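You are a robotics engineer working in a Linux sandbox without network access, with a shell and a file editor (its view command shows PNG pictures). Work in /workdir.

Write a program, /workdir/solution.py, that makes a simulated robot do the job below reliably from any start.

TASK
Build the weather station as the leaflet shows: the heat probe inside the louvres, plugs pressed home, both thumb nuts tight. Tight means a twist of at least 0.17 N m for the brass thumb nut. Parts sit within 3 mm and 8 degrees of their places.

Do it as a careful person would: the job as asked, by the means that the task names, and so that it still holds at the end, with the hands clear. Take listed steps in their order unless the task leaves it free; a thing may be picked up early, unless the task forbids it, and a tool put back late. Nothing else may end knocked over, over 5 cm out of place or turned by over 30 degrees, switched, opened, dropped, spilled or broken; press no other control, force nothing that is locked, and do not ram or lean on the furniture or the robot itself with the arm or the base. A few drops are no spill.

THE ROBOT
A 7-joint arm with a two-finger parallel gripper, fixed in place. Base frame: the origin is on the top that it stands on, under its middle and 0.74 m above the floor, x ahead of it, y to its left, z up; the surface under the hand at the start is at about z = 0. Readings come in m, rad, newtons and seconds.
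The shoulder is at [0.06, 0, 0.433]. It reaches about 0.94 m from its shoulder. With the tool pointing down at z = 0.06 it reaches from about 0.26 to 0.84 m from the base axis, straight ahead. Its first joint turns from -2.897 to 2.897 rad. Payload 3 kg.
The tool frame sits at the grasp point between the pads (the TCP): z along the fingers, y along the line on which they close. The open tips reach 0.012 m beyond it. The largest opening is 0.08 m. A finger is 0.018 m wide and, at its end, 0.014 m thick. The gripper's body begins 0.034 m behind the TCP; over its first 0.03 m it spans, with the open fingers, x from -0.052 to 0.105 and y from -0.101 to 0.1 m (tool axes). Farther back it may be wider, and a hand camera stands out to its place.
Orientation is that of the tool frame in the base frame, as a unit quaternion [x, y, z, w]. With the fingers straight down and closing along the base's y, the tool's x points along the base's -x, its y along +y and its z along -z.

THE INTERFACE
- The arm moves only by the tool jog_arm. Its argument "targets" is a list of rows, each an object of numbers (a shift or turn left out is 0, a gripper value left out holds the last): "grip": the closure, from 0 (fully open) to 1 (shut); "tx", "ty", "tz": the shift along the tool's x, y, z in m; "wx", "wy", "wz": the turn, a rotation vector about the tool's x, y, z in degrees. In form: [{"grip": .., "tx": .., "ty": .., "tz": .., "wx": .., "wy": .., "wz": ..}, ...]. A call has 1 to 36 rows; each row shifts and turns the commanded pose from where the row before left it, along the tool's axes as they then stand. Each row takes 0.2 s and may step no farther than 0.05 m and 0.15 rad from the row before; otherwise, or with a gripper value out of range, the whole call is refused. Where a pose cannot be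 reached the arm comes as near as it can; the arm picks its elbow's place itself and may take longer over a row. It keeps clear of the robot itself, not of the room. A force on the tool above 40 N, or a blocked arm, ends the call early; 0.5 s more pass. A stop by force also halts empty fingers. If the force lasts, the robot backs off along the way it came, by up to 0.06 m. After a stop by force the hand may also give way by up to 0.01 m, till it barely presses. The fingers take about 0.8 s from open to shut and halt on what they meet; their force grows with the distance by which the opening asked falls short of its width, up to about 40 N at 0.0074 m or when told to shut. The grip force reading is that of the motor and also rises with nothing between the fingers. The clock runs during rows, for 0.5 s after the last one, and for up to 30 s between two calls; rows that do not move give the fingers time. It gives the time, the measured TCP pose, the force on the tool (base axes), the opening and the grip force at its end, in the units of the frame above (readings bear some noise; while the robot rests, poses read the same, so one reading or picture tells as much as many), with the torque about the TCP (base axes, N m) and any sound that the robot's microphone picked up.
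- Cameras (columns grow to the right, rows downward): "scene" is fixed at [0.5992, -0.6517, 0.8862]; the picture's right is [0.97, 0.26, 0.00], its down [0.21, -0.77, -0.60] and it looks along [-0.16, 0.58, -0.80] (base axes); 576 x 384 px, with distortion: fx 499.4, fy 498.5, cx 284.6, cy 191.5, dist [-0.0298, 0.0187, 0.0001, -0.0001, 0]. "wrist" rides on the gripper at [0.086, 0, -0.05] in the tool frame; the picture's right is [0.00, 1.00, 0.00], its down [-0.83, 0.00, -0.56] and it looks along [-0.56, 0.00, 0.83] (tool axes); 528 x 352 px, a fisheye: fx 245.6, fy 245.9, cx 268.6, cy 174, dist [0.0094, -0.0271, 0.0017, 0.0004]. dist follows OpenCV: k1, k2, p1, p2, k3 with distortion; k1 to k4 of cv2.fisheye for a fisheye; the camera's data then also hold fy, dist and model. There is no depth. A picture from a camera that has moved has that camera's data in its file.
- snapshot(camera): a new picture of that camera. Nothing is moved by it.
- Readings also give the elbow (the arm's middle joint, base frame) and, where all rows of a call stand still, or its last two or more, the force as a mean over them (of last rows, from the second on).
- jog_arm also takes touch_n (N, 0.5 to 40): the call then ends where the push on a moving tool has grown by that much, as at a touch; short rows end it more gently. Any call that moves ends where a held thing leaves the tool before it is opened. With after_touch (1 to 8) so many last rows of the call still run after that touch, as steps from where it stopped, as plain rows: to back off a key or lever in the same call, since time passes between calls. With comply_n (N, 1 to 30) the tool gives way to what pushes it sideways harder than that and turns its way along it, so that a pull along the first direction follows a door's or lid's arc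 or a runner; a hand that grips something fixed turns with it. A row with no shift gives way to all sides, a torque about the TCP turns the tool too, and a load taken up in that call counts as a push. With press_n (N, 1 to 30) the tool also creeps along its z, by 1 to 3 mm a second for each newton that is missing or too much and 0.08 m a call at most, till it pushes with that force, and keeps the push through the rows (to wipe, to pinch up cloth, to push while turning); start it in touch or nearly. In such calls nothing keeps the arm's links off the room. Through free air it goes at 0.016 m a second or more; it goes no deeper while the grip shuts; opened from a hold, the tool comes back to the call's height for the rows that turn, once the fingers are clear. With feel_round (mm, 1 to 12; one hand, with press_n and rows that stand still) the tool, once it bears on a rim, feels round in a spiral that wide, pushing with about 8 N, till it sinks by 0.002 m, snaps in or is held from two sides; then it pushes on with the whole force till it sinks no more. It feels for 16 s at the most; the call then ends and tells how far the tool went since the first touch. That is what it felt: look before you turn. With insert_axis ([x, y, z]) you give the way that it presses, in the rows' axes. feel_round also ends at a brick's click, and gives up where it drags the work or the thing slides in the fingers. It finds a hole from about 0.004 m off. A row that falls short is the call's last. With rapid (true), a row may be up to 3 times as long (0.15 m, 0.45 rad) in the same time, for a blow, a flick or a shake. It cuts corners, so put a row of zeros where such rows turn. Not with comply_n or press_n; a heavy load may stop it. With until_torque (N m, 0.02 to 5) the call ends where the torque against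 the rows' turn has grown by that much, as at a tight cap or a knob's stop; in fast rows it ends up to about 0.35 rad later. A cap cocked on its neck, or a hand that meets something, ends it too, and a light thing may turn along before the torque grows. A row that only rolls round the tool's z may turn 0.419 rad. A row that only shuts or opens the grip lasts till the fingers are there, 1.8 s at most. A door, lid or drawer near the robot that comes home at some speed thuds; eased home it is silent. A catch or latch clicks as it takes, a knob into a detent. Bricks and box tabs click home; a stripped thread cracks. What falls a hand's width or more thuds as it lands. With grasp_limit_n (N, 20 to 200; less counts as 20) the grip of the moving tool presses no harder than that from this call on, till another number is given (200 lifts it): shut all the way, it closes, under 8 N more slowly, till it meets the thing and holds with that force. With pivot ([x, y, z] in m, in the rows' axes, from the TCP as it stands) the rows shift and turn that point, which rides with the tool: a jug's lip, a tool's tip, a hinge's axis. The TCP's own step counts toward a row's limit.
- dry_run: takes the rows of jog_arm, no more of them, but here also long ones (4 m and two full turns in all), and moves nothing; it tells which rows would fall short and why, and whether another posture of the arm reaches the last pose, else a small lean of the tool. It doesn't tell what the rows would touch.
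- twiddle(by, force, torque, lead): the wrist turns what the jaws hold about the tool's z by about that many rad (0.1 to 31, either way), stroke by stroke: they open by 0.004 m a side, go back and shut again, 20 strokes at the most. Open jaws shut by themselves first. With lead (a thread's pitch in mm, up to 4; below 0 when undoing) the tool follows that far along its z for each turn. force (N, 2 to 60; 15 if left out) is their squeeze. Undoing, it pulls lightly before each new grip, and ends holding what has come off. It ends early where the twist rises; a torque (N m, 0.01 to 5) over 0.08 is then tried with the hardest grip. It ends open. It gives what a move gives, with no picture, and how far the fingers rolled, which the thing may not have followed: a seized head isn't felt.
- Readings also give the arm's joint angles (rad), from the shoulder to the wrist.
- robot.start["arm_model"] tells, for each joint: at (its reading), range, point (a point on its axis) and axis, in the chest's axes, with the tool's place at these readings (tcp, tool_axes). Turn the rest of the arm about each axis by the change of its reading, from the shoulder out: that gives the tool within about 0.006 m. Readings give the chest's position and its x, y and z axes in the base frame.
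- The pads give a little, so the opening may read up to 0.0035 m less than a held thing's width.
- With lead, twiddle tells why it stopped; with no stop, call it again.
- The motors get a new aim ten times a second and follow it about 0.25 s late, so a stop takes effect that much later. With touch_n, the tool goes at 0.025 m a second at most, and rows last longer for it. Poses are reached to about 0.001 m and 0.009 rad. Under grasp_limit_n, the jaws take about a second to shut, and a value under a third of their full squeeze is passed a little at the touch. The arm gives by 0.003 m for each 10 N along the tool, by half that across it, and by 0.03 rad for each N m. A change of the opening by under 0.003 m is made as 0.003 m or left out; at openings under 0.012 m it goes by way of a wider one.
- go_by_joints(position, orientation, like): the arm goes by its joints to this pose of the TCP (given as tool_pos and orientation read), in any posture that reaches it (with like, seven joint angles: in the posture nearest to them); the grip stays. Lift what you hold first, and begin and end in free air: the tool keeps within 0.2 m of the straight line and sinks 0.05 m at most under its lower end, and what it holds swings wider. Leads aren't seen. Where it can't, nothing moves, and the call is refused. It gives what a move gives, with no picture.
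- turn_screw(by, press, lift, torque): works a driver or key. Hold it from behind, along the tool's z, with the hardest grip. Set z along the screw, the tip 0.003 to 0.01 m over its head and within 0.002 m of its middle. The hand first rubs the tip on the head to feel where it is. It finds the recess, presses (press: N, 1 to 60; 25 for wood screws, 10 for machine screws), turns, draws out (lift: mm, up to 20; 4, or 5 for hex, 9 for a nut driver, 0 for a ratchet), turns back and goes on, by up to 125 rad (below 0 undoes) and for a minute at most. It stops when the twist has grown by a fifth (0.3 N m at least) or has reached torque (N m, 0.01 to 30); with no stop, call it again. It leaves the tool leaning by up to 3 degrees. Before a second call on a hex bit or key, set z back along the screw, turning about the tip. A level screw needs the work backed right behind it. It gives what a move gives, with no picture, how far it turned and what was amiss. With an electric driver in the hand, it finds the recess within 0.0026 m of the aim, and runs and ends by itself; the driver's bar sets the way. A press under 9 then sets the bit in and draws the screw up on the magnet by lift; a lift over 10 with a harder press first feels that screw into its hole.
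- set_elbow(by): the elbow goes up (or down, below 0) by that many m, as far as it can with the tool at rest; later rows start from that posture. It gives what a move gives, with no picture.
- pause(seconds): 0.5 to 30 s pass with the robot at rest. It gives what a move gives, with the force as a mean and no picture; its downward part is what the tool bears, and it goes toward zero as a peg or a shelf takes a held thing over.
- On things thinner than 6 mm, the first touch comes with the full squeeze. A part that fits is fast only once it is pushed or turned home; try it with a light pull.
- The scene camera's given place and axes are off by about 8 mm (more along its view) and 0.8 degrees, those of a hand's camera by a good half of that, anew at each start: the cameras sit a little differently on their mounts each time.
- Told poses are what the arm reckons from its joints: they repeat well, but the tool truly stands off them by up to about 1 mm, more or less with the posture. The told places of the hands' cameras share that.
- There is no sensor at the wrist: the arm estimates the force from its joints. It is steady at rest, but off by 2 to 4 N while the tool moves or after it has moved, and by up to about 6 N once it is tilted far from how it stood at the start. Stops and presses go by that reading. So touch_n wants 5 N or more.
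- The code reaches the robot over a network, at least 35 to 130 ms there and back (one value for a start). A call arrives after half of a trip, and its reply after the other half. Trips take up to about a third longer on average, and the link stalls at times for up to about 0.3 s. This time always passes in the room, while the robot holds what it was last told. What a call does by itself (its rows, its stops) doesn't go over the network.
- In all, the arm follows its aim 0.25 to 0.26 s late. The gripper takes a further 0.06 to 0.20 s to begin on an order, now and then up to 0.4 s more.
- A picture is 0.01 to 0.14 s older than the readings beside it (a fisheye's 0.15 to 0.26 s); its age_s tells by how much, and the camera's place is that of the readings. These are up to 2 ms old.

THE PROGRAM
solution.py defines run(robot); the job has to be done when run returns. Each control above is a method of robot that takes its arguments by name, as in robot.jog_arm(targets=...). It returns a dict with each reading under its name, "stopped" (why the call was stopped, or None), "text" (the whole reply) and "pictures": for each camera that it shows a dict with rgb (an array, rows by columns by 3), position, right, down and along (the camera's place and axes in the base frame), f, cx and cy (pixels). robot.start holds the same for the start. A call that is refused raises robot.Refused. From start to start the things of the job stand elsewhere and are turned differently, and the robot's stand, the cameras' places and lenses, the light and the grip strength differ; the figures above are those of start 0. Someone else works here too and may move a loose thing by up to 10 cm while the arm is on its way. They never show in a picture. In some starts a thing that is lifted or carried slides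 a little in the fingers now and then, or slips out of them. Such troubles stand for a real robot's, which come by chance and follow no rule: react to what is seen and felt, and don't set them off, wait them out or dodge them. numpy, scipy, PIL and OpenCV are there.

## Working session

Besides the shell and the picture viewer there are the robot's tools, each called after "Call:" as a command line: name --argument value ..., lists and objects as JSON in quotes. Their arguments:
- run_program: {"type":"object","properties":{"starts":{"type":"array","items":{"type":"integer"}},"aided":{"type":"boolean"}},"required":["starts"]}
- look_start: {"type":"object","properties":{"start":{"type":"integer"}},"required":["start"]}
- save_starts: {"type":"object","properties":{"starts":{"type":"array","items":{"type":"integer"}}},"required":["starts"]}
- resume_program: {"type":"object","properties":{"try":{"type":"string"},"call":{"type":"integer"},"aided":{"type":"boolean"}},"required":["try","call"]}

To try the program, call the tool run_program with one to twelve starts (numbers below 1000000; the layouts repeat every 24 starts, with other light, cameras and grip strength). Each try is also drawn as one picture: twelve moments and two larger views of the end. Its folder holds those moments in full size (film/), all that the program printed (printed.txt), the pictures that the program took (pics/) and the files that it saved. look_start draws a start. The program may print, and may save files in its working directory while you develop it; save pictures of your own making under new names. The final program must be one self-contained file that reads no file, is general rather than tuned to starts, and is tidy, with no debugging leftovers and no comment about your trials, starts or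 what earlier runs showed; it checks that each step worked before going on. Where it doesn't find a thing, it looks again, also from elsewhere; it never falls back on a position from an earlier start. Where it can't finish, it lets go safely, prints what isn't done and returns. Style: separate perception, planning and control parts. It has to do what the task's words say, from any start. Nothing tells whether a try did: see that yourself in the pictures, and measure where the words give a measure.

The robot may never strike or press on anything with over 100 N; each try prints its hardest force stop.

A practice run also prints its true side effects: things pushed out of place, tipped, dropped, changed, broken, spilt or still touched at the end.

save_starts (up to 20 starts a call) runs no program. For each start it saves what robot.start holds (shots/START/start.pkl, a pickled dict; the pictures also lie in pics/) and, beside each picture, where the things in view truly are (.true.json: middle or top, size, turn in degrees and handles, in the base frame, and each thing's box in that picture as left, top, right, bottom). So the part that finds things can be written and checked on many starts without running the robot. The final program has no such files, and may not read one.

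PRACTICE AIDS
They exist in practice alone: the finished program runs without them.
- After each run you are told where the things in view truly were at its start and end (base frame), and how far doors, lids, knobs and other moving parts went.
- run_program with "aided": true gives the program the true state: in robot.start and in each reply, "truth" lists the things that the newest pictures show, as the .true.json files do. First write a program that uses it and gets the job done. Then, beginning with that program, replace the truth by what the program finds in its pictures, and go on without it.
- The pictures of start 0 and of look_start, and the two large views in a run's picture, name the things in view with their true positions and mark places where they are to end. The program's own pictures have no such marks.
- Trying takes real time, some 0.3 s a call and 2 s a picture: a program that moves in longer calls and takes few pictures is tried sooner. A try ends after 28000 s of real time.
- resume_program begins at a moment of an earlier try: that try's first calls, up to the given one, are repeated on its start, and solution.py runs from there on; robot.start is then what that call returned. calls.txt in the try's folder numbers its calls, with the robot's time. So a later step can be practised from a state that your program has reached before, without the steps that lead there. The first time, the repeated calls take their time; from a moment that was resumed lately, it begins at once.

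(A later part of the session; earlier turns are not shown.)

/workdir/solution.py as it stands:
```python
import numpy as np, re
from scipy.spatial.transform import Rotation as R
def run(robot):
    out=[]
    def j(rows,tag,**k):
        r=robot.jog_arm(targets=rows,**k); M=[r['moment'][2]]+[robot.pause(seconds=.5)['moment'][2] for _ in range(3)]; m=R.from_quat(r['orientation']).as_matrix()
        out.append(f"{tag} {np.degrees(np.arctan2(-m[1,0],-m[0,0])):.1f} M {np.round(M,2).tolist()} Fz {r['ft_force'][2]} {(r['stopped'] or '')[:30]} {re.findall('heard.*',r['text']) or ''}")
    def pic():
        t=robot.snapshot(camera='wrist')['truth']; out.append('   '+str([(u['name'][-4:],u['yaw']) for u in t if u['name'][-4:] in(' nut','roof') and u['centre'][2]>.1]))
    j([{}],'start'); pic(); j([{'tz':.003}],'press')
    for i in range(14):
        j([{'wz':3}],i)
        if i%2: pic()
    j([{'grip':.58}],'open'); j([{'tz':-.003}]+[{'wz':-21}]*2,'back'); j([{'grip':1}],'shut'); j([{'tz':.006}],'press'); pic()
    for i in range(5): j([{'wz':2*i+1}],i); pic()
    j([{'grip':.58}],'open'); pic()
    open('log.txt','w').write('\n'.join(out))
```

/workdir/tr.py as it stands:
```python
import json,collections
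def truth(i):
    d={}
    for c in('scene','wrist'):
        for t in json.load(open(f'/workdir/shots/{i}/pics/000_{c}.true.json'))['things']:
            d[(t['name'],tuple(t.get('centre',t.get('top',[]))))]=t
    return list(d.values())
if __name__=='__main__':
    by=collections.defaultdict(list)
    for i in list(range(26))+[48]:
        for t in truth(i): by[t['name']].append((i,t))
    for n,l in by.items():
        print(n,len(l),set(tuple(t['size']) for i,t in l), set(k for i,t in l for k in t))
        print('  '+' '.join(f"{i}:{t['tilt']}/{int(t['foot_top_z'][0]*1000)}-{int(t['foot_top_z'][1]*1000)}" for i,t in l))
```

```bash
cd /workdir && cat src/s6_job.py; echo ------------; cat devexp.py; echo ------------; cat devtail.py; echo -----------; cat build.py
```

```text
# ======================================================================================
# The job
# ======================================================================================

SEARCH_ORDER = (ROOF, LOUVRE, CELL, PROBE, CROSS_ARM, SOLAR, LOGGER, VANE, NUT, CUP_WHEEL, AERIAL, SNIFFER, RADIO)
SURVEY_SPOTS = ((-0.24, 0.085), (0, 0.075), (0.25, 0.1), (0.23, -0.185), (0.03, -0.205), (-0.18, -0.165))


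class Bench:
    """What is known of the work place.  The base may slide, so the built parts' poses are kept in its frame."""

    def __init__(self, mat):
        self.mat, self.base, self.loose, self.built = mat, Thing(BASE, mat.pose @ BASE_ON_MAT), [], {}

    def things(self, but=None):
        things = [Thing(seat.kind, self.base.pose @ pose) for seat, pose in self.built.items()]
        things += [self.base, Thing(HOLDERS, self.mat.pose)] + self.loose
        return [thing for thing in things if thing is not but and thing.kind is not but]

    def furniture(self):
        return [Thing(kind, self.mat.pose) for kind in (LEAFLET, BIN, SHIRT)] + [Thing(STAND, np.eye(4))]

    def room(self, but=None):
        return Room(self.mat, self.furniture() + self.things(but))

    def host_of(self, seat):
        return next(thing for thing in self.things() if thing.kind is seat.host)

    def missing(self):
        known = [thing.kind for thing in self.things()]
        return [kind for kind in SEARCH_ORDER for _ in range(sum(seat.kind is kind for seat in SEATS) - known.count(kind))]


class Job:
    def __init__(self, robot):
        self.arm, self.bench = Arm(robot), None
        self.camera, self.kinematics = self.arm.camera, self.arm.kinematics

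    def picture(self):
        return Picture(self.camera, self.arm.snapshot(), self.arm.gap, self.bench and self.bench.mat, self.arm.held)

    def go(self, tool, opening=None):
        """Moves through free air to the pose, if there is a way."""
        arm = self.arm
        route = plan_route(arm.tool, tool, arm.joints, (arm.gap, opening or arm.gap), arm.held, self.bench.room(),
                           self.kinematics)
        if route:
            arm.travel(route, 1 if len(route) > 2 else 0.4, opening)
        return bool(route)

    def look(self, target, swing, dip, distance):
        """A list of one picture from about this side, or an empty list if there is no way to take it."""
        views = plan_views(self.camera, target, swing, dip, distance, self.bench.room(), self.kinematics)
        return [self.picture()] if any(map(self.go, itertools.islice(views, 4))) else []

    def find_bench(self):
        """Looks down from high up, first at what seems to be the mat and then further around, until the base shows."""
        arm, kinematics, pictures = self.arm, self.kinematics, [self.picture()]
        for bearing in (None, None, None, 0, 0.7, None, 0, -0.7, None):
            mat = find_mat(pictures)
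            if mat and bearing is None:
                self.bench = Bench(mat)
                swing = wrap(heading_of(mat.pose) + np.pi / 2 - kinematics.bearing(mat.centre)) / DEG
                pictures += self.look(mat.centre, swing, 75, 0.42)
            elif bearing is not None:
                over = shift(kinematics.shoulder * [1, 1, 0]) @ turn(Z * bearing) @ shift(0.42, 0, 0.38) @ DOWN
                arm.travel([placed(arm.tool, np.r_[arm.tool[:2, 3], 0.38]), over], 0.6)
                pictures.append(self.picture())
            mat = find_mat(pictures)
            base = mat and find_base(mat, [pictures[-1].renewed(mat)])
            log("base", base and likeness(base, [pictures[-1].renewed(mat)]), base and mmdeg(Bench(mat).base, base))  #DEV
            if base:
                middle = apply(base.pose @ inverse(BASE_ON_MAT), 0 * X)
                return Bench(mat.at(shift(middle * [1, 1, 0]) @ turn(Z * heading_of(base.pose))))
        raise Setback("the base was not found")

    def survey(self):
        self.bench = bench = self.find_bench()
        mat, pictures = bench.mat, self.look(bench.base.centre, 0, 75, 0.27)
        for spot in SURVEY_SPOTS:
            pictures += self.look(apply(mat.pose, np.r_[spot, 0]), 0, 80, 0.28)
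        base = bench.base
        for swing, dip in ((-70, 56), (20, 50), (100, 70), (170, 56)):
            pictures += self.look(base.centre - 0.03 * Z, swing, dip, 0.24)
        if OPT.get("nosearch"): raise KeyboardInterrupt  #DEV
        base = calibrate(self.camera, base, pictures)
        if not base:
            raise Setback("the base was not seen well enough")
        log("calib", len(pictures), mmdeg(self.camera.told_mount, self.camera.mount), mmdeg(bench.base, base))  #DEV
        bench.base, bench.mat = base, mat.at(base.pose @ inverse(BASE_ON_MAT))
        pictures = [picture.renewed(bench.mat) for picture in pictures]
        balance_colours(pictures[0])
        self.search(Ballot(pictures, bench.mat.pose @ shift(0, -0.07, 0), (0.48, 0.37)))

    def search(self, ballot, groups=("upright", "stable", "leaning")):
        bench = self.bench
        for thing in bench.things() + bench.furniture():
            ballot.strike_out(thing)
        for least in (SURE, BELIEVABLE):
            for kind in bench.missing():
                score, thing = find(kind, ballot, bench.things(), groups)
                log("find", least, kind.name, score, thing and vs_truth(thing))  #DEV
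                if score > least:
                    bench.loose.append(thing)
                    ballot.strike_out(thing)

    def close_views(self, tool, way, opening=None):
        """Pictures on the way in to a pose; the last one is taken on the line of approach."""
        arm, room = self.arm, self.bench.room()
        near = shift(way * 45 * MM) @ tool
        views = [shift(way * (75 + more) * MM) @ tool @ shift(-60 * MM, side * MM, 0) for more in (0, 30, 60) for side in (30, -30)]
        views = [view for view in views if room.clearance(view, opening or arm.gap, arm.held) > 12 * MM]
        pictures = [self.picture()] if any(self.go(view, opening) for view in views[:3]) else []
        if not self.go(near, opening):
            raise Setback("there is no way in")
        return pictures + [self.picture()]

    def take(self, seat):
        arm, bench = self.arm, self.bench
        goals = [seat.pose_on(bench.host_of(seat).pose) @ twin for twin in seat.kind.twins]
        slide = (seat.entry - 25) * MM if seat.kind is LOUVRE else 0
        options = [(transfer, part) for part in bench.loose if part.kind is seat.kind
                   for transfer in plan_transfers(part, goals, bench.room(part), self.kinematics, slide)
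                   if seat.kind is not NUT or lean_of(transfer.grasp.tool) < DEG]
        if not options:
            raise Setback("no way to take it")
        transfer, part = min(options, key=lambda option: option[0].cost)
        log("plan", len(options), describe(transfer, bench))  #DEV
        grasp, others, first = transfer.grasp, bench.things(part), part.pose
        tool = part.pose @ grasp.tool
        pictures = self.close_views(tool, -tool[:3, 2], transfer.opening)
        stowed = any(part.off(bench.mat.pose @ holder) < 4 * MM for holder in HOLDERS_FOR.get(part.kind, ()))
        spread = doubt((1.5, 1.5, 0.4), (0.3, 0.3, 1)) if stowed else doubt(1.5, 3)
        seen = fit(part, pictures, spread, others) if stowed else sharpen(part, pictures, others)
        log("AB", merit(seen, pictures, others), mmdeg(part, seen), vs_truth(seen)); show("AB", seen, pictures, others)  #DEV
        if merit(seen, pictures, others) < BELIEVABLE * 0.8:
            bench.loose.remove(part)
            self.search_around(part.centre)
            raise Setback("it is not where it was")
        part.pose = seen.twin_near(first)
        arm.settle(part.pose @ grasp.tool @ shift(0, 0, -40 * MM))
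        if not arm.creep(part.pose @ grasp.tool):
            log("touched", arm.reading["text"])  #DEV
            arm.travel([arm.tool @ shift(0, 0, -40 * MM)], 0.3)
            raise Setback("the hand touched something")
        pictures.append(self.picture())
        seen = fit(part, pictures, spread, others)
        log("C", merit(seen, pictures, others), mmdeg(part, seen), vs_truth(seen)); show("C", seen, pictures[-1:], others)  #DEV
        part.pose = seen.twin_near(first)
        arm.settle(placed(arm.aim, (part.pose @ grasp.tool)[:3, 3]))
        held = self.centred(part.at(inverse(arm.tool) @ part.pose), grasp)
        arm.set_gap(0)
        log("shut", arm.gap / MM, arm.force)  #DEV
        bench.loose.remove(part)
        arm.held = held
        arm.jog(even_steps([arm.aim, shift(Z * 20 * MM) @ arm.aim], 5 * MM, 1) + [shift(Z * 35 * MM) @ arm.aim], 2)
        log("lifted", arm.gap / MM, arm.force, arm.reading["stopped"])  #DEV
        if abs(arm.gap + MM - grasp.width) > 3 * MM:
            raise Setback("the grip missed")
        self.measure_held([self.picture()])
        return transfer

    @staticmethod
    def centred(held, grasp):
        """Where a thing comes to lie between the pads when they shut."""
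        axis, pinch = held.pose[:3, :3] @ grasp.tool[:3, 1], apply(held.pose @ grasp.tool, Z * PAD_MIDDLE)
        return held.at(shift(pinch * [1, 0, 1]) @ turn_onto(axis, Y) @ shift(-pinch) @ held.pose)

    def measure_held(self, pictures):
        held, pictures = self.arm.held, [picture.in_hand() for picture in pictures]
        spread = np.kron(np.eye(2), held.pose[:3, :3].T) @ doubt((0.5, 1, 0.3), (1, 1.5, 1.5))
        hand = [Thing(Kind("hand", hand_shape(round(self.arm.gap / MM + 2))), np.eye(4))]
        seen = fit(held, pictures, spread, hand, (6, 4, 3, 2, 2))
        log("held", likeness(seen, pictures, hand)[0], mmdeg(held, seen, np.eye(4))); show("held", seen, pictures[-1:], [])  #DEV
        self.arm.held = held.at(seen.twin_near(held.pose))

    def search_around(self, place):
        pictures = []
        for swing, dip in ((-40, 65), (10, 90), (60, 65)):
            pictures += self.look(place, swing, dip, 0.27)
        self.search(Ballot(pictures, placed(self.bench.mat.pose, place * [1, 1, 0]), (0.2, 0.2)))

    def track_base(self, pictures):
        bench = self.bench
        others, spread = bench.things(BASE), doubt((2, 2, 0.7), (0.05, 0.05, 1.5))
        seen = fit(bench.base, pictures, spread, others)
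        if likeness(seen, pictures, others)[0] < 0.35:
            log("base lost", likeness(seen, pictures, others))  #DEV
            seen = fit(climb(bench.base, pictures, doubt((6, 6, 0.1), (0.01, 0.01, 6)), others, 6, 800), pictures, spread, others)
        log("base", likeness(seen, pictures, others)[0], mmdeg(bench.base, seen))  #DEV
        if likeness(seen, pictures, others)[0] > 0.3:
            bench.base = seen

    def locate_seat(self, seat, twin, pictures):
        bench = self.bench
        self.track_base(pictures)
        host = known = bench.host_of(seat)
        if seat.host is not BASE:
            host = fit(host, pictures, doubt(1.5, 1.5), bench.things(seat.host))
            log("host", likeness(host, pictures, bench.things(seat.host))[0], mmdeg(known, host))  #DEV
        show("host", Thing(seat.kind, host.pose @ twin), pictures, bench.things(seat.host), host)  #DEV
        return host.pose @ twin

    def put(self, seat, transfer):
        arm, bench = self.arm, self.bench
        twin, goal = inverse(bench.host_of(seat).pose) @ transfer.goal, transfer.goal

        def hover():
            return shift(Z * (seat.entry + 3) * MM) @ goal @ inverse(arm.held.pose)

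        pictures = self.close_views(hover(), Z)
        goal = self.locate_seat(seat, twin, pictures)
        self.measure_held(pictures)
        for attempt in range(3):
            arm.aim = arm.tool
            arm.creep(hover(), 12)
            pictures = pictures[:2 * (not attempt)] + [self.picture()]
            goal = self.locate_seat(seat, twin, pictures)
            self.measure_held(pictures)
            arm.settle(hover())
            if experiment(self, seat, transfer, goal, attempt): break  #DEV
        arm.set_gap(transfer.grasp.width + RELEASE)
        log("released", extra(arm.reading))  #DEV
        arm.held = None
        arm.aim = arm.tool
        arm.creep(shift(Z * 45 * MM) @ arm.tool, 15)
        pictures = [self.picture()]
        self.track_base(pictures)
        part = Thing(seat.kind, bench.host_of(seat).pose @ twin)
        seen = fit(part, pictures, doubt((0.5, 0.5, 3), 2), bench.things())
        log("after", likeness(seen, pictures, bench.things()), mmdeg(part, seen), vs_truth(part)); show("after", seen, pictures, bench.things())  #DEV
        bench.built[seat] = inverse(bench.base.pose) @ part.pose

    def build(self):
        for seat in SEATS:
            for _ in range(3):
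                if seat in self.bench.built:
                    break
                checkpoint(self, seat)  #DEV
                try:
                    self.put(seat, self.take(seat))
                except Setback as setback:
                    log("SETBACK", setback)  #DEV
                    if self.arm.held:
                        return


def run(robot):
    job = Job(robot)
    if not restore(job):  #DEV
        job.survey()
    job.build()
------------

def experiment(job,seat,transfer,goal,attempt):
    arm=job.arm; base=job.bench.base.pose; mode=int(abs(REC.start['tool_pos'][2])*1e4)%2
    def st(tag):
        P=arm.tool@arm.held.pose
        log('  ',tag,((P[:3,3]-goal[:3,3])@base[:3,:3]/MM).round(1),'F',(arm.force@base[:3,:3]).round(1),*(['M',round(arm.reading['moment'][2],2),'gap',arm.gap/MM]*(seat.kind is NUT)),extra(arm.reading) or '')
        return (P[2,3]-goal[2,3])/MM
    st('hover'); end=goal@inverse(arm.held.pose); arm.aim=top=arm.tool
    down=[float(v) for v in -arm.tool[2,:3]]
    if seat.kind is LOUVRE:
        h=job.bench.room().shortfall(end,transfer.grasp.width+RELEASE,seat.entry*MM); end=shift(Z*h)@end; log('shortfall',h/MM)
    target=placed(arm.aim,np.r_[end[:2,3],end[2,3]-MM*(seat.kind is not LOUVRE)])
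    for i in range(3):
        ok=arm.creep(target,10 if seat.kind is not NUT else 7); h=st('creep'); snap=arm.heard('snap')
        if ok or arm.force[2]>6 or snap: break
    if h>seat.entry-3 and attempt:
        arm.jog([],8,press_n=15,feel_round=4,insert_axis=down); h=st('feel'); snap|=arm.heard('snap')
        if not seat.plug: arm.creep(placed(arm.aim,np.r_[arm.aim[:2,3],end[2,3]])); h=st('creep2')
    if seat.plug:
        for i in range(20):
            if snap or arm.force[2]>27 or h<-2: break
            arm.jog([shift(-Z*1.2*MM)@arm.aim],2); h=st('step'); snap=arm.heard('snap')
        arm.jog([shift(Z*max(arm.force[2],0)*0.2*MM)@arm.aim],2); st('ease')
        if not snap and h<2:
            for i in range(3): arm.jog([shift(Z*1.2*MM)@arm.aim],2); st('pull')
            arm.jog([shift(-Z*3.6*MM)@arm.aim],2)
        return snap or h<2
    if seat.kind is not NUT: return h<seat.entry-5
    if seat.kind is NUT:
        mode=(mode+(seat.at[0]>0))%2
        axis=goal[:3,3]; hd=split_turn(inverse(base)@arm.tool)[0]; mid=np.round(hd/np.pi)*np.pi
        arm.aim=arm.tool; arm.set_gap(33*MM)
        at=lambda a:shift(axis[0],axis[1],z)@turn(Z*(heading_of(base)+mid+a*DEG))@DOWN
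        nut=Thing(NUT,arm.tool@arm.held.pose); held=arm.held; z=top[2,3]-(seat.entry+3-h)*MM
        for i in range(40):
            arm.travel([at(42)]); arm.settle(at(42))
            if i%3==0 or mode:
                arm.held=None; p=job.picture(); arm.held=held; job.track_base([p]); base=job.bench.base.pose; goal=seat.pose_on(base); axis=goal[:3,3]
                nut=fit(nut.at(placed(goal,np.r_[axis[:2],nut.pose[2,3]])),[p],doubt((.3,.3,4),1),job.bench.things(),(8,5,3,2))
                log('nut',i,(nut.pose[2,3]-goal[2,3])/MM,vs_truth(nut)); show('nut',nut,[p],job.bench.things()); z=max(nut.pose[2,3],goal[2,3])+15*MM; arm.settle(at(42))
            if mode:
                arm.reading=arm.robot.twiddle(by=1.4 if i<3 else 6.28,force=15,torque=0.22,lead=1); st('twiddle'); log('head',split_turn(inverse(base)@arm.tool)[0]/DEG)
                if arm.reading['stopped'] or i>12: break
            else:
                arm.set_gap(0); st('shut'); ok=arm.jog([at(42-10.5*k) for k in range(1,9)],until_torque=0.25,press_n=8); st('stroke'); log('head',split_turn(inverse(base)@arm.tool)[0]/DEG)
                if not ok: break
                arm.aim=arm.tool; arm.set_gap(33*MM)
        return True
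------------


# ---- development tail ----
import pickle, time, traceback, base64, os, re
np.set_printoptions(suppress=True, linewidth=200, precision=2)
NAMES={'purple cell pack':CELL,'screen louvre':LOUVRE,'screen roof':ROOF,'cup wheel':CUP_WHEEL,'wind vane':VANE,'heat probe':PROBE,'smoke sniffer':SNIFFER,'logger board':LOGGER,'radio module':RADIO,'brass thumb nut':NUT,'cross arm':CROSS_ARM,'stub aerial':AERIAL,'solar panel':SOLAR}
KINDS={k.name:k for k in list(NAMES.values())+[BASE,HOLDERS,MAT]}
class Rec:
    def __init__(s,robot): s.r=robot; s.start=robot.start; s.Refused=robot.Refused; s.calls=[]; s.truth=robot.start.get('truth',[]); s.t=robot.start['time_s']; s.marks=[]; s.t0=time.time()
    def __getattr__(s,name):
        def call(**kw):
            try: r=getattr(s.r,name)(**kw)
            except s.Refused as e: s.calls.append((name,kw,{'refused':str(e)})); raise
            k=dict(r); k['pictures']={c:{a:b for a,b in p.items() if a!='rgb'} for c,p in r.get('pictures',{}).items()}
            s.calls.append((name,kw,k)); s.t=r.get('time_s',s.t)
            for p in r.get('pictures',{}).values(): p['n']=len(s.calls)
            if r.get('pictures') and 'truth' in r: s.truth=r['truth']
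            snd=[l for l in r.get('text','').split('\n') if re.search('sound|heard|microph',l,re.I)]
            if snd: log('   ~',snd)
            return r
        return call
REC=None
def log(*a):
    a=[f'{x:.2f}' if isinstance(x,(float,np.floating)) else str(x) for x in a]
    line=(f'{len(REC.calls)} {REC.t:.0f}s ' if REC else '')+re.sub(r' +',' ',' '.join(a)).replace('[ ','[').replace(' ]',']')
    if REC and getattr(REC.r,'offline',0) is not True: open('log.txt','a').write(line+'\n')
    else: print(line)
def mmdeg(a,b,axes=None):
    c=a.shape.centre if isinstance(a,Thing) else 0*X
    pa=getattr(a,'pose',a); pb=b.twin_near(pa) if isinstance(b,Thing) else b
    st=step_between(pa,pb,c)
    if axes is not None: st=np.kron(np.eye(2),axes[:3,:3].T@pa[:3,:3])@st
    return (st/doubt(1,1).diagonal()).round(1)
def vs_truth(t):
    c=[u for u in (REC.truth if REC else []) if NAMES.get(u['name']) is t.kind]
    if not c: return ''
    u=min(c,key=lambda u:norm(t.centre-u['centre'])); z=apply(t.pose,t.shape.corners)[:,2]
    return f"T d={((t.centre-u['centre'])*1000).round(1)} yaw {wrap(heading_of(t.pose)/DEG-u['yaw'],360/max(t.kind.symmetry,2*(t.kind is VANE))):.1f} tilt {tilt_of(t.pose)/DEG:.1f}/{u['tilt']} foot {z.min()*1000:.1f}/{u['foot_top_z'][0]*1000:.0f}"
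def describe(b,bench):
    g=inverse(bench.base.pose)@b.goal@b.grasp.tool
    return f'cost {b.cost:.2f} w {b.grasp.width*1000:.0f} open {b.opening*1000:.0f} head {split_turn(g)[0]/DEG:.0f} pitch {np.arcsin(g[2,0])/DEG:.0f} at {(apply(b.grasp.tool,Z*PAD_MIDDLE)/MM).round()}'
def extra(r):
    return [l.split('; the commanded')[0][:160] for l in r['text'].split('\n') if l.strip() and not re.match(r'(stops so far|time_s|tool_pos|orientation|ft_force|moment|finger_gap|gripper_force|joint angles|elbow|chest|mean force|joints allow)',l)]
def pk(t): return t and (t.kind.name,t.pose.copy())
def unpk(t): return t and Thing(KINDS[t[0]],t[1].copy())
def show(tag,thing,pictures,others,also=None):
    if REC: REC.marks.append(('show',len(REC.calls),tag,pk(thing),[(p.data.get('n',0),p.tool,p.gap,[pk(l) for l in p.load]) for p in pictures],[pk(o) for o in others],pk(also)))
def state_of(job):
    b,c=job.bench,job.camera
    return dict(mat=pk(b.mat),base=pk(b.base),loose=[pk(t) for t in b.loose],built={SEATS.index(s):t.copy() for s,t in b.built.items()},mount=c.mount,gains=c.gains,told=c.told_mount)
def checkpoint(job,seat):
    log('=====',SEATS.index(seat),seat.kind.name,f'real {time.time()-REC.t0:.0f} cpu {time.process_time():.0f}'); REC.marks.append(('state',len(REC.calls),state_of(job)))
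    if SEATS.index(seat)>=OPT.get('stop',99): raise KeyboardInterrupt
def restore(job,st=None):
    st=st or (OPT.get('state') and pickle.loads(base64.b64decode(OPT['state'])))
    if not st: return False
    job.bench=b=Bench(unpk(st['mat'])); b.loose=[unpk(t) for t in st['loose']]; b.built={SEATS[i]:t for i,t in st['built'].items()}; b.base=unpk(st['base'])
    job.camera.mount,job.camera.gains,job.camera.told_mount=st['mount'],st['gains'],st['told']; return True
plain_run=run
def run(robot):
    global REC
    REC=Rec(robot)
    if 'wrist' not in robot.start.get('pictures',{}) or 'tool_pos' not in robot.start:
        REC.start={**robot.start,**REC.jog_arm(targets=[{}]),**REC.snapshot(camera='wrist'),'arm_model':robot.start.get('arm_model',OPT.get('arm_model'))}
    try: plain_run(REC)
    except KeyboardInterrupt: pass
    except Exception: log(traceback.format_exc()); print(traceback.format_exc()[-400:])
    finally:
        log('END',f'real {time.time()-REC.t0:.0f} cpu {time.process_time():.0f}')
        if getattr(robot,'offline',0) is not True: pickle.dump(dict(start=REC.start,calls=REC.calls,marks=REC.marks),open('rec.pkl','wb'))
-----------
"""build.py [final] [key=value ...] ; state=RUN:START:SEAT embeds a checkpoint"""
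import sys,glob,pickle,base64,re,os
src=''.join(open(f).read() for f in sorted(glob.glob('/workdir/src/s[0-9]*.py')))
if 'final' in sys.argv:
    src=src.replace("    if not restore(job):  #DEV\n    ","")
    src=''.join(l for l in src.splitlines(True) if '#DEV' not in l)
else:
    opt={}
    for a in sys.argv[1:]:
        k,v=a.split('=')
        if k=='state':
            r,s,n=map(int,v.split(':')); R=pickle.load(open(glob.glob(f'/workdir/runs/{r:03d}_start{s}')[0]+'/rec.pkl','rb'))
            m=[m for m in R['marks'] if m[0]=='state' and m[1]<=n][-1]; print('resume at call',m[1])
            opt[k]=base64.b64encode(pickle.dumps(m[2])).decode()
        else: opt[k]=eval(v)
    src+=open('/workdir/devtail.py').read()+open('/workdir/devexp.py').read()+f'\nOPT={opt!r}\n'
compile(src,'solution.py','exec'); open('/workdir/solution.py','w').write(src); print(len(src.splitlines()),'lines')
```

```bash
cd /workdir && cat fake.py; echo ----------; cat dv.py; echo ---------; cat lg.py; cat ed.py
```

```text
"""offline stand-in robot: python fake.py START [key=value]; quick=1 skips survey; drop=N drops part at Nth carry; move=N shoves part"""
from dv import *
import dv
exec(compile(open('devexp.py').read(),'devexp.py','exec'),dv.__dict__)
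def layout(s):
    T=[]
    for u in sum([tr.truth(int(d.split('/')[-1])) for d in glob.glob('shots/*') if int(d.split('/')[-1])%24==s%24],[])+sum([d['T'] for d in pickle.load(open('surv.pkl','rb')) if d['s']==s%24],[]):
        if u['name'] in NAMES and 'centre' in u and not any(v['name']==u['name'] and norm(np.subtract(v['centre'],u['centre']))<.02 for v in T): T.append(u)
    mat=Thing(MAT,tframe(T)@shift(-0.15,0.115,0)); L=[unpk(f) for f in pickle.load(open('found.pkl','rb')).get(s%24,[]) if f[0] in ('solar panel',) or f[0] in('logger board',) ]
    L+=[tthing(u) for u in T if NAMES[u['name']] not in [l.kind for l in L]]
    for k,at in ((AERIAL,(90,-122,7)),(SOLAR,(280,-5,7)),(NUT,(0,-115,6)),(NUT,(-90,-115,6)),(LOUVRE,(-278,-10,6)),(LOUVRE,(-278,-105,6))):
        if sum(l.kind is k for l in L)<sum(q.kind is k for q in SEATS): L.append(Thing(k,mat.pose@shift(np.array(at)*MM)))
    return mat,L
class Fake:
    offline=True
    class Refused(Exception): pass
    def __init__(s,n):
        s.start=pickle.load(open(f'shots/{n}/start.pkl','rb')); s.mat,s.L=layout(n); s.base=Thing(BASE,s.mat.pose@BASE_ON_MAT); s.T=s.A=toolof(s.start); s.kin=Kinematics(s.start)
        s.q=np.array([s.start['joint angles']]); s.gap=.08; s.held=None; s.t=0; s.cam=Camera(s.start['pictures']['wrist'],s.T); s.start['pictures']['wrist']=s.snapshot('wrist')['pictures']['wrist']; s.F=0; s.fast=set(); s.carries=0; s.rng=np.random.default_rng(OPT.get('seed',0)); s.turns={}
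    def snapshot(s,camera):
        C=s.T@s.cam.mount; rays=s.cam.rays; zb=np.full(rays.shape[:2],9.); im=np.zeros(rays.shape,np.float32)+PAINTS['table'][:3]; g=s.gap/MM
        pads=Shape([box(p,17.5,o-i,-5,11.1,(0,sd*(g+i+o)/2)) for sd in(-1,1) for p,i,o in(("black",0,8.9),("white",8.9,14.1))])
        for sh,P in [(t.shape,t.pose) for t in s.L+[s.mat,s.base,Thing(HOLDERS,s.mat.pose)]]+[(pads,s.T)]:
            V=inverse(P)@C; e=V[:3,3]
            for so in sh.solids:
                c=apply(inverse(V),so.centre); m=np.nonzero(rays@np.float32(unit(c))>(np.sqrt(1-(so.radius/norm(c))**2) if so.radius<norm(c) else -1)); r=rays[m]@np.float32(V[:3,:3].T)
                rate=r@np.float32(so.normals.T); re_=np.float32(so.offsets-so.normals@e)/(rate+1e-12); en=np.where(rate<0,re_,0); f=en.argmax(1); en=en.max(1,initial=0); ok=(en<np.where(rate>0,re_,9).min(1))&(en<zb[m])&(en>0)
                col=np.outer(0.8+0.2*(so.normals[f]@P[2,:3]),PAINTS[so.paint][:3]); hit=e+r*en[:,None]
                for rim in sh.rims: col[np.all((hit>rim.min(0)-1e-4)&(hit<rim.max(0)+1e-4),1)&(norm(hit-rim.mean(0))<norm(rim[0]-rim.mean(0)))]*=.4
                m=(m[0][ok],m[1][ok]); zb[m]=en[ok]; im[m]=col[ok]
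        d=dict(s.start['pictures']['wrist'],rgb=np.uint8(np.clip(blurred(im,.8)+np.random.randn(*im.shape)*1.5,0,255)),position=C[:3,3],right=C[:3,0],down=C[:3,1],along=C[:3,2])
        return dict(pictures={'wrist':d},text='',stopped=None)
    def seat(s,t):
        for q in SEATS:
            if q.kind is t.kind:
                P=q.pose_on(s.base.pose if q.host is BASE else [l for l in s.L if l.kind is q.host][0].pose)
                if norm(P[:2,3]-t.pose[:2,3])<.0025 and not any(l is not t and norm(l.pose[:3,3]-P[:3,3])<.003 for l in s.L): return q,P[2,3]+(t.kind is NUT)*max(.005-s.turns.get(t,0)/6283,0)
        return None,None
    def reply(s,stop=None,heard=''):
        return dict(time_s=s.t,tool_pos=list(s.T[:3,3]),orientation=list(Rotation.from_matrix(s.T[:3,:3]).as_quat()),ft_force=[0,0,s.F],moment=[0,0,0],finger_gap=s.gap,gripper_force=0,stopped=stop,text=heard and 'heard: '+heard,pictures={},**{'joint angles':list(s.q[0])})
    def fall(s,t):
        R=sum([t.kind.rests[g] for g in('upright','stable')],[])
        while 1:
            t.pose=placed(turn(Z*s.rng.uniform(0,7))@R[s.rng.integers(len(R))],t.pose[:3,3]+s.rng.normal(size=3)*.02); t.pose[2,3]-=height_over_ground(t,s.mat)
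            if not overlap(t,[l for l in s.L+[s.base] if l is not t]): break
        print('  FAKE: dropped',t.kind.name,t.centre,tilt_of(t.pose)/DEG)
    def jog_arm(s,targets,touch_n=40,until_torque=None,press_n=None,**o):
        assert 1<=len(targets)<=36; heard=''; import json; json.dumps([targets,o])
        for r in targets:
            v=np.array([r.get(k,0) for k in('tx','ty','tz','wx','wy','wz')],float); v[3:]*=DEG; assert norm(v[:3])<=.05 and norm(v[3:])<=(.15 if np.any(v[:5]) else .419),r
            s.t+=.2; s.A=s.A@shift(v[:3])@turn(v[3:]); s.T=s.A; s.q,sh=s.kin.solve(s.T[None],s.q,25); s.F=0
            if sh[0]>.003: print('  FAKE: short',sh)
            if 'grip' in r:
                g=.08*(1-r['grip'])
                if s.held and g>s.gap+.001:
                    t=s.held[0]; s.held=None; q,z=s.seat(t); t.pose[2,3]=z if q else t.pose[2,3]-height_over_ground(t,s.mat)
                if not s.held:
                    for t in s.L:
                        c=apply(inverse(s.T)@t.pose,t.shape.cloud); c=c[(abs(c[:,0])<.009)&(c[:,2]>-.005)&(c[:,2]<.011)&(abs(c[:,1])<s.gap/2+.001),1]
                        if len(c) and np.ptp(c)>g: g=np.ptp(c)-.0007; s.held=(t,shift(0,-(c.max()+c.min())/2,0)@inverse(s.T)@t.pose); s.carries+=1; s.way=0; break
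                    s.gap=g
            if s.held:
                t=s.held[0]; t.pose=s.T@s.held[1]; q,z=s.seat(t); s.way+=norm(v[:3])
                if q and (t.pose[2,3]<z or t in s.fast):
                    s.F=(z-t.pose[2,3])*3200; s.T=shift(Z*(z-t.pose[2,3]))@s.T; t.pose[2,3]=z
                    if q.plug and t not in s.fast and s.F>12: s.fast.add(t); heard='snap'
                    if abs(s.F)>touch_n: s.A=s.T; return s.reply('touch',heard)
                if q and t.kind is NUT and t.pose[2,3]<z+.002:
                    s.turns[t]=s.turns.get(t,0)+v[5]
                    if s.turns[t]>31.4 and until_torque: return s.reply('the torque rose')
                if s.carries in np.ravel(OPT.get('drop',-1)) and s.way>.12: s.fall(t); s.held=None; s.gap=0; return s.reply('the held thing left the tool','thud')
        return s.reply(None,heard)
    def twiddle(s,**k): s.held=None; return s.reply('twist')
    def pause(s,seconds): return s.reply()
if __name__=='__main__':
    OPT.update({a.split('=')[0]:eval(a.split('=')[1]) for a in sys.argv[2:]}); R=Fake(int(sys.argv[1]))
    if 'quick' in OPT:
        built={}
        for i,q in enumerate(SEATS[:OPT['quick']]):
            t=[l for l in R.L if l.kind is q.kind and l not in built.values()][0]; t.pose=q.pose_on(R.base.pose if q.host is BASE else [l for l in R.L if l.kind is q.host][0].pose); built[i]=t
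        OPT['state']=base64.b64encode(pickle.dumps(dict(mat=pk(R.mat),base=pk(R.base),loose=[pk(t) for t in R.L if t not in built.values()],built={i:inverse(R.base.pose)@t.pose for i,t in built.items()},mount=R.cam.mount,told=R.cam.mount,gains=R.cam.gains)))
    for k in np.ravel(OPT.get('move',[])):
        t=[l for l in R.L if l.kind is SEATS[k].kind][0]; P=t.pose
        while t.pose is P or overlap(t,[l for l in R.L+[R.base] if l is not t]): t.pose=shift(*unit(R.rng.normal(size=2))*.09,0)@P; t.pose[2,3]-=height_over_ground(t,R.mat)
    run(R)
----------
import os; os.environ['OPENBLAS_NUM_THREADS']='1'
import glob,time,pickle,sys
for f in sorted(glob.glob('/workdir/src/s[0-9]*.py')): exec(compile(open(f).read(),f,'exec'))
from vw import load,loadn,pic,grid
import tr
np.set_printoptions(suppress=True,linewidth=170,precision=3)
NAMES={'purple cell pack':CELL,'screen louvre':LOUVRE,'screen roof':ROOF,'cup wheel':CUP_WHEEL,'wind vane':VANE,'heat probe':PROBE,'smoke sniffer':SNIFFER,'logger board':LOGGER,'radio module':RADIO,'brass thumb nut':NUT,'cross arm':CROSS_ARM,'stub aerial':AERIAL,'solar panel':SOLAR}
def toolof(r):
    T=shift(r['tool_pos']); T[:3,:3]=Rotation.from_quat(r['orientation']).as_matrix(); return T
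def tframe(T):
    hp=[t for t in T if t['name']=='heat probe'][0]
    return shift(hp['centre'][0],hp['centre'][1],0)@turn(Z*hp['yaw']*DEG)
def alltruth(L):
    d={}
    for r in L:
        for t in r.get('truth',[]): d[(t['name'],tuple(t.get('centre',[])))]=t
    return list(d.values())
def tthing(t):
    k=NAMES[t['name']]; P=turn(Z*t['yaw']*DEG); return Thing(k,placed(P,t['centre']-apply(P,k.shape.centre)))
def overlay(p,things,others=(),size=360,pad=12,whole=False,gam=0.7):
    if whole: s=size; M=np.array([[s,0,(s-1)/2],[0,s,(s-1)/2]],float); sz=tuple(np.int32(p.camera.size*s))
    else:
        al=np.clip(np.vstack([p.pixels(apply(t.pose,t.shape.corners)) for t in things[:1]]),0,p.camera.size)
        c=(al.min(0)+al.max(0))/2; s=-size/((al.max(0)-al.min(0)).max()+2*pad); M=np.array([[s,0,size/2-s*c[0]],[0,s,size/2-s*c[1]]]); sz=(size,size)
    im=cv2.warpAffine(p.rgb,M,sz,flags=cv2.INTER_CUBIC); im=(255*(im/255.)**gam).astype(np.uint8)
    for i,t in enumerate(things):
        uv=p.pixels(apply(t.pose,Sight(t,p,[o for o in list(things)+list(others) if o is not t]).marks[0]))
        for q in uv*s+M[:,2]: cv2.circle(im,(int(q[0]*8),int(q[1]*8)),5,(0,255,255) if i==0 or whole else (255,0,255),-1,cv2.LINE_AA,3)
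    return im
def label(im,t,y=12): cv2.putText(im,t,(2,y),0,0.42,(255,0,0),1,cv2.LINE_AA); return im
def survey10(s):
    L=loadn(10,s); cam=Camera(pic(L[0]),toolof(L[0]['last'])); c=pickle.load(open('/workdir/cal10.pkl','rb'))[s]
    cam.mount,cam.gains=c[:2]; P=[Picture(cam,pic(r),0.08) for r in L]; T=alltruth(L); F=tframe(T)
    mat=Thing(MAT,F@shift(-0.15,0.115,0))
    for p in P: p.mat=mat
    return P,mat,Thing(BASE,c[3][0][1]),T
def ortho(P,T,ra,rb,z,s=2,st=20,a=X,b=Y,n=Z,power=6):
    u,v=np.meshgrid(np.arange(*ra,1/s),np.arange(*rb,1/s)); W=apply(T,(u[...,None]*a+v[...,None]*b+z*n)*MM); acc=0; ws=1e-9
    for p in P:
        q=p.pixels(W); w=(sample(p.usable,q)*(0.25/norm(W-p.pose[:3,3]))**power)[...,None]; acc=acc+w*sample(p.rgb,q,cv2.INTER_CUBIC); ws=ws+w
    im=(255*(acc/ws/255.)**0.7).astype(np.uint8); g=im.copy()
    for x in range(ra[0],ra[1],st): cv2.line(g,(int((x-ra[0])*s),0),(int((x-ra[0])*s),3000),(255,0,0))
    for x in range(rb[0],rb[1],st): cv2.line(g,(0,int((x-rb[0])*s)),(3000,int((x-rb[0])*s)),(255,0,0))
    im=cv2.addWeighted(im,.8,g,.2,0)
    for x in range(ra[0],ra[1],st): cv2.putText(im,str(x),(int((x-ra[0])*s),12),0,0.36,(255,255,0))
    for x in range(rb[0],rb[1],st): cv2.putText(im,str(x),(0,int((x-rb[0])*s)),0,0.36,(255,255,0))
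    return im

def against(t,T):
    c=[u for u in T if NAMES.get(u['name']) is t.kind]
    if not c: return 'no truth'
    u=min(c,key=lambda u:norm(t.centre-u['centre'])); z=apply(t.pose,t.shape.corners)[:,2]
    return f"d={((t.centre-u['centre'])*1000).round(1)} yaw {wrap(heading_of(t.pose)/DEG-u['yaw'],360/t.kind.symmetry):.1f} tilt {tilt_of(t.pose)/DEG:.1f}/{u['tilt']} foot {(z.min()-u['foot_top_z'][0])*1000:.1f}"
ORDER=[ROOF]+[LOUVRE]*5+[CELL,LOGGER,SOLAR,PROBE,VANE,NUT,NUT,CROSS_ARM,CUP_WHEEL,AERIAL,SNIFFER,RADIO]

OPT={}
exec(compile(open('/workdir/devtail.py').read(),'devtail.py','exec'))
class Run:
    def __init__(s,n,st):
        s.dir=glob.glob(f'/workdir/runs/{n:03d}_*start{st}')[0]; R=pickle.load(open(s.dir+'/rec.pkl','rb')); s.start,s.calls,s.marks=R['start'],R['calls'],R['marks']
        s.cam=Camera(s.start['pictures']['wrist'],toolof(s.start)); s.states=[m for m in s.marks if m[0]=='state']; s.shows=[m for m in s.marks if m[0]=='show']; s.mat=None
        s.shots=[i+1 for i,c in enumerate(s.calls) if c[0]=='snapshot']
        if s.states: S=s.states[0][2]; s.cam.mount,s.cam.gains,s.cam.told_mount,s.mat=S['mount'],S['gains'],S['told'],unpk(S['mat'])
    def rgb(s,n): return cv2.imread(sorted([f for f in glob.glob(s.dir+'/pics/*.png') if '/000_' not in f],key=lambda f:int(f.split('/')[-1].split('_')[0]))[-len(s.shots):][s.shots.index(n)])[:,:,::-1].copy()
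    def reading(s,n): return next((c[2] for c in s.calls[:n][::-1] if 'tool_pos' in c[2]),s.start)
    def pic(s,n): return Picture(s.cam,dict(s.calls[n-1][2]['pictures']['wrist'],rgb=s.rgb(n),n=n),s.reading(n)['finger_gap'],s.mat)
    def truth(s,n): return s.calls[n-1][2].get('truth',[])
    def state(s,n): return [m for m in s.states if m[1]<=n][-1][2]
    def shown(s,m):
        P=[]
        for n,tool,gap,load in m[4]:
            p=s.pic(n)
            if np.allclose(tool,np.eye(4)): p=p.in_hand()
            p.load=[unpk(l) for l in load]; P.append(p)
        return unpk(m[3]),P,[unpk(o) for o in m[5]],unpk(m[6])
    def sheet(s,a,b,cols=3,sc=0.7): grid([label(s.rgb(n),str(n)) for n in s.shots if a<=n<=b],cols,s=sc,gam=0.8)
---------
"""lg.py RUN START [from_seat [to_seat]] : compact log"""
import sys,glob,re
r,s=map(int,sys.argv[1:3]); a=int(sys.argv[3]) if len(sys.argv)>3 else -1; b=int(sys.argv[4]) if len(sys.argv)>4 else (a if len(sys.argv)>3 else 99); cur=-1; out=''
for l in open(glob.glob(f'/workdir/runs/{r:03d}_*start{s}')[0]+'/log.txt'):
    l=l.rstrip(); m=re.search(r'===== (\d+)',l)
    if m: cur=int(m[1])
    if not a<=cur<=b or ' ~ ' in l: continue
    if m: out+='\n'+re.sub(r' real.*','',l); continue
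    m=re.match(r'(\d+) \d+s +(step|creep2?|ease|pull|hover|feel) \[(\S+) (\S+) (\S+)\] F \[(\S+) (\S+) (\S+)\](.*)',l)
    if m: out+=f" {m[2][0] if m[2]=='step' else m[2]}{'('+m[3]+','+m[4]+')' if m[2] in('hover','creep','feel') else ''} {m[5]}/{float(m[8]):.0f}"+re.sub(r"[\[\]']|heard: ",'',m[9]).rstrip(); continue
    l=re.sub(r'^(\d+) \d+s +',r'\1 ' if re.search('AB|SETB|after|host|touch',l) else '',l); l=re.sub(r'-?0\. ','0 ',l); l=re.sub(r'-?0\.\]','0]',l); l=re.sub(r'(base \S+ \[\S+ \S+ \S+) \S+ \S+',r'\1',l); l=re.sub(r'\b0\.','.',l)
    out+='; '+l.replace('released []','rel').strip()
for x,y in ((r" ?\[?'?stops so far: \d+, the hardest at \d+ N'?\]?,?",''),(r' stopped in row \d+: the force on the tool changed by as much as was asked','!'),(r'; held .00 \S+( 0\]?)+',''),(r'(shut \S+) \[.*?\]',r'\1'),(r'; lifted.*?None',''),(r' the tool went since.*?(sides|;)',''),(r' yaw \S+',''),(r' foot [-\d./]+',''),(r'(-?\d)\.([ /,\])])',r'\1\2'),(r'\b0\.(\d)',r'.\1'),(r'(AB \S+ \[.*?\]) T.*?;',r'\1;'),(r'(C \S+) \[.*?\]',r'\1')): out=re.sub(x,y,out)
import os
if os.environ.get('B'): out=re.sub(r'; (base|\d+ AB|C|rel|shut)[^;\n]*?(?= hover|;)','',out)
print(out)
import glob
class F:
    def __init__(s,k): s.f=glob.glob(f'/workdir/src/s{k}*.py')[0] if isinstance(k,int) else k; s.s=open(s.f).read()
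    def __enter__(s): return s
    def __call__(s,a,b):
        assert s.s.count(a)==1,(s.s.count(a),a); s.s=s.s.replace(a,b)
    def between(s,a,b,new):
        "replace from start of a up to (not including) b"
        assert s.s.count(a)==1,(s.s.count(a),a); i=s.s.index(a); j=s.s.index(b,i+1) if b else len(s.s); s.s=s.s[:i]+new+s.s[j:]
    def __exit__(s,e,*a):
        if not e: open(s.f,'w').write(s.s)
```

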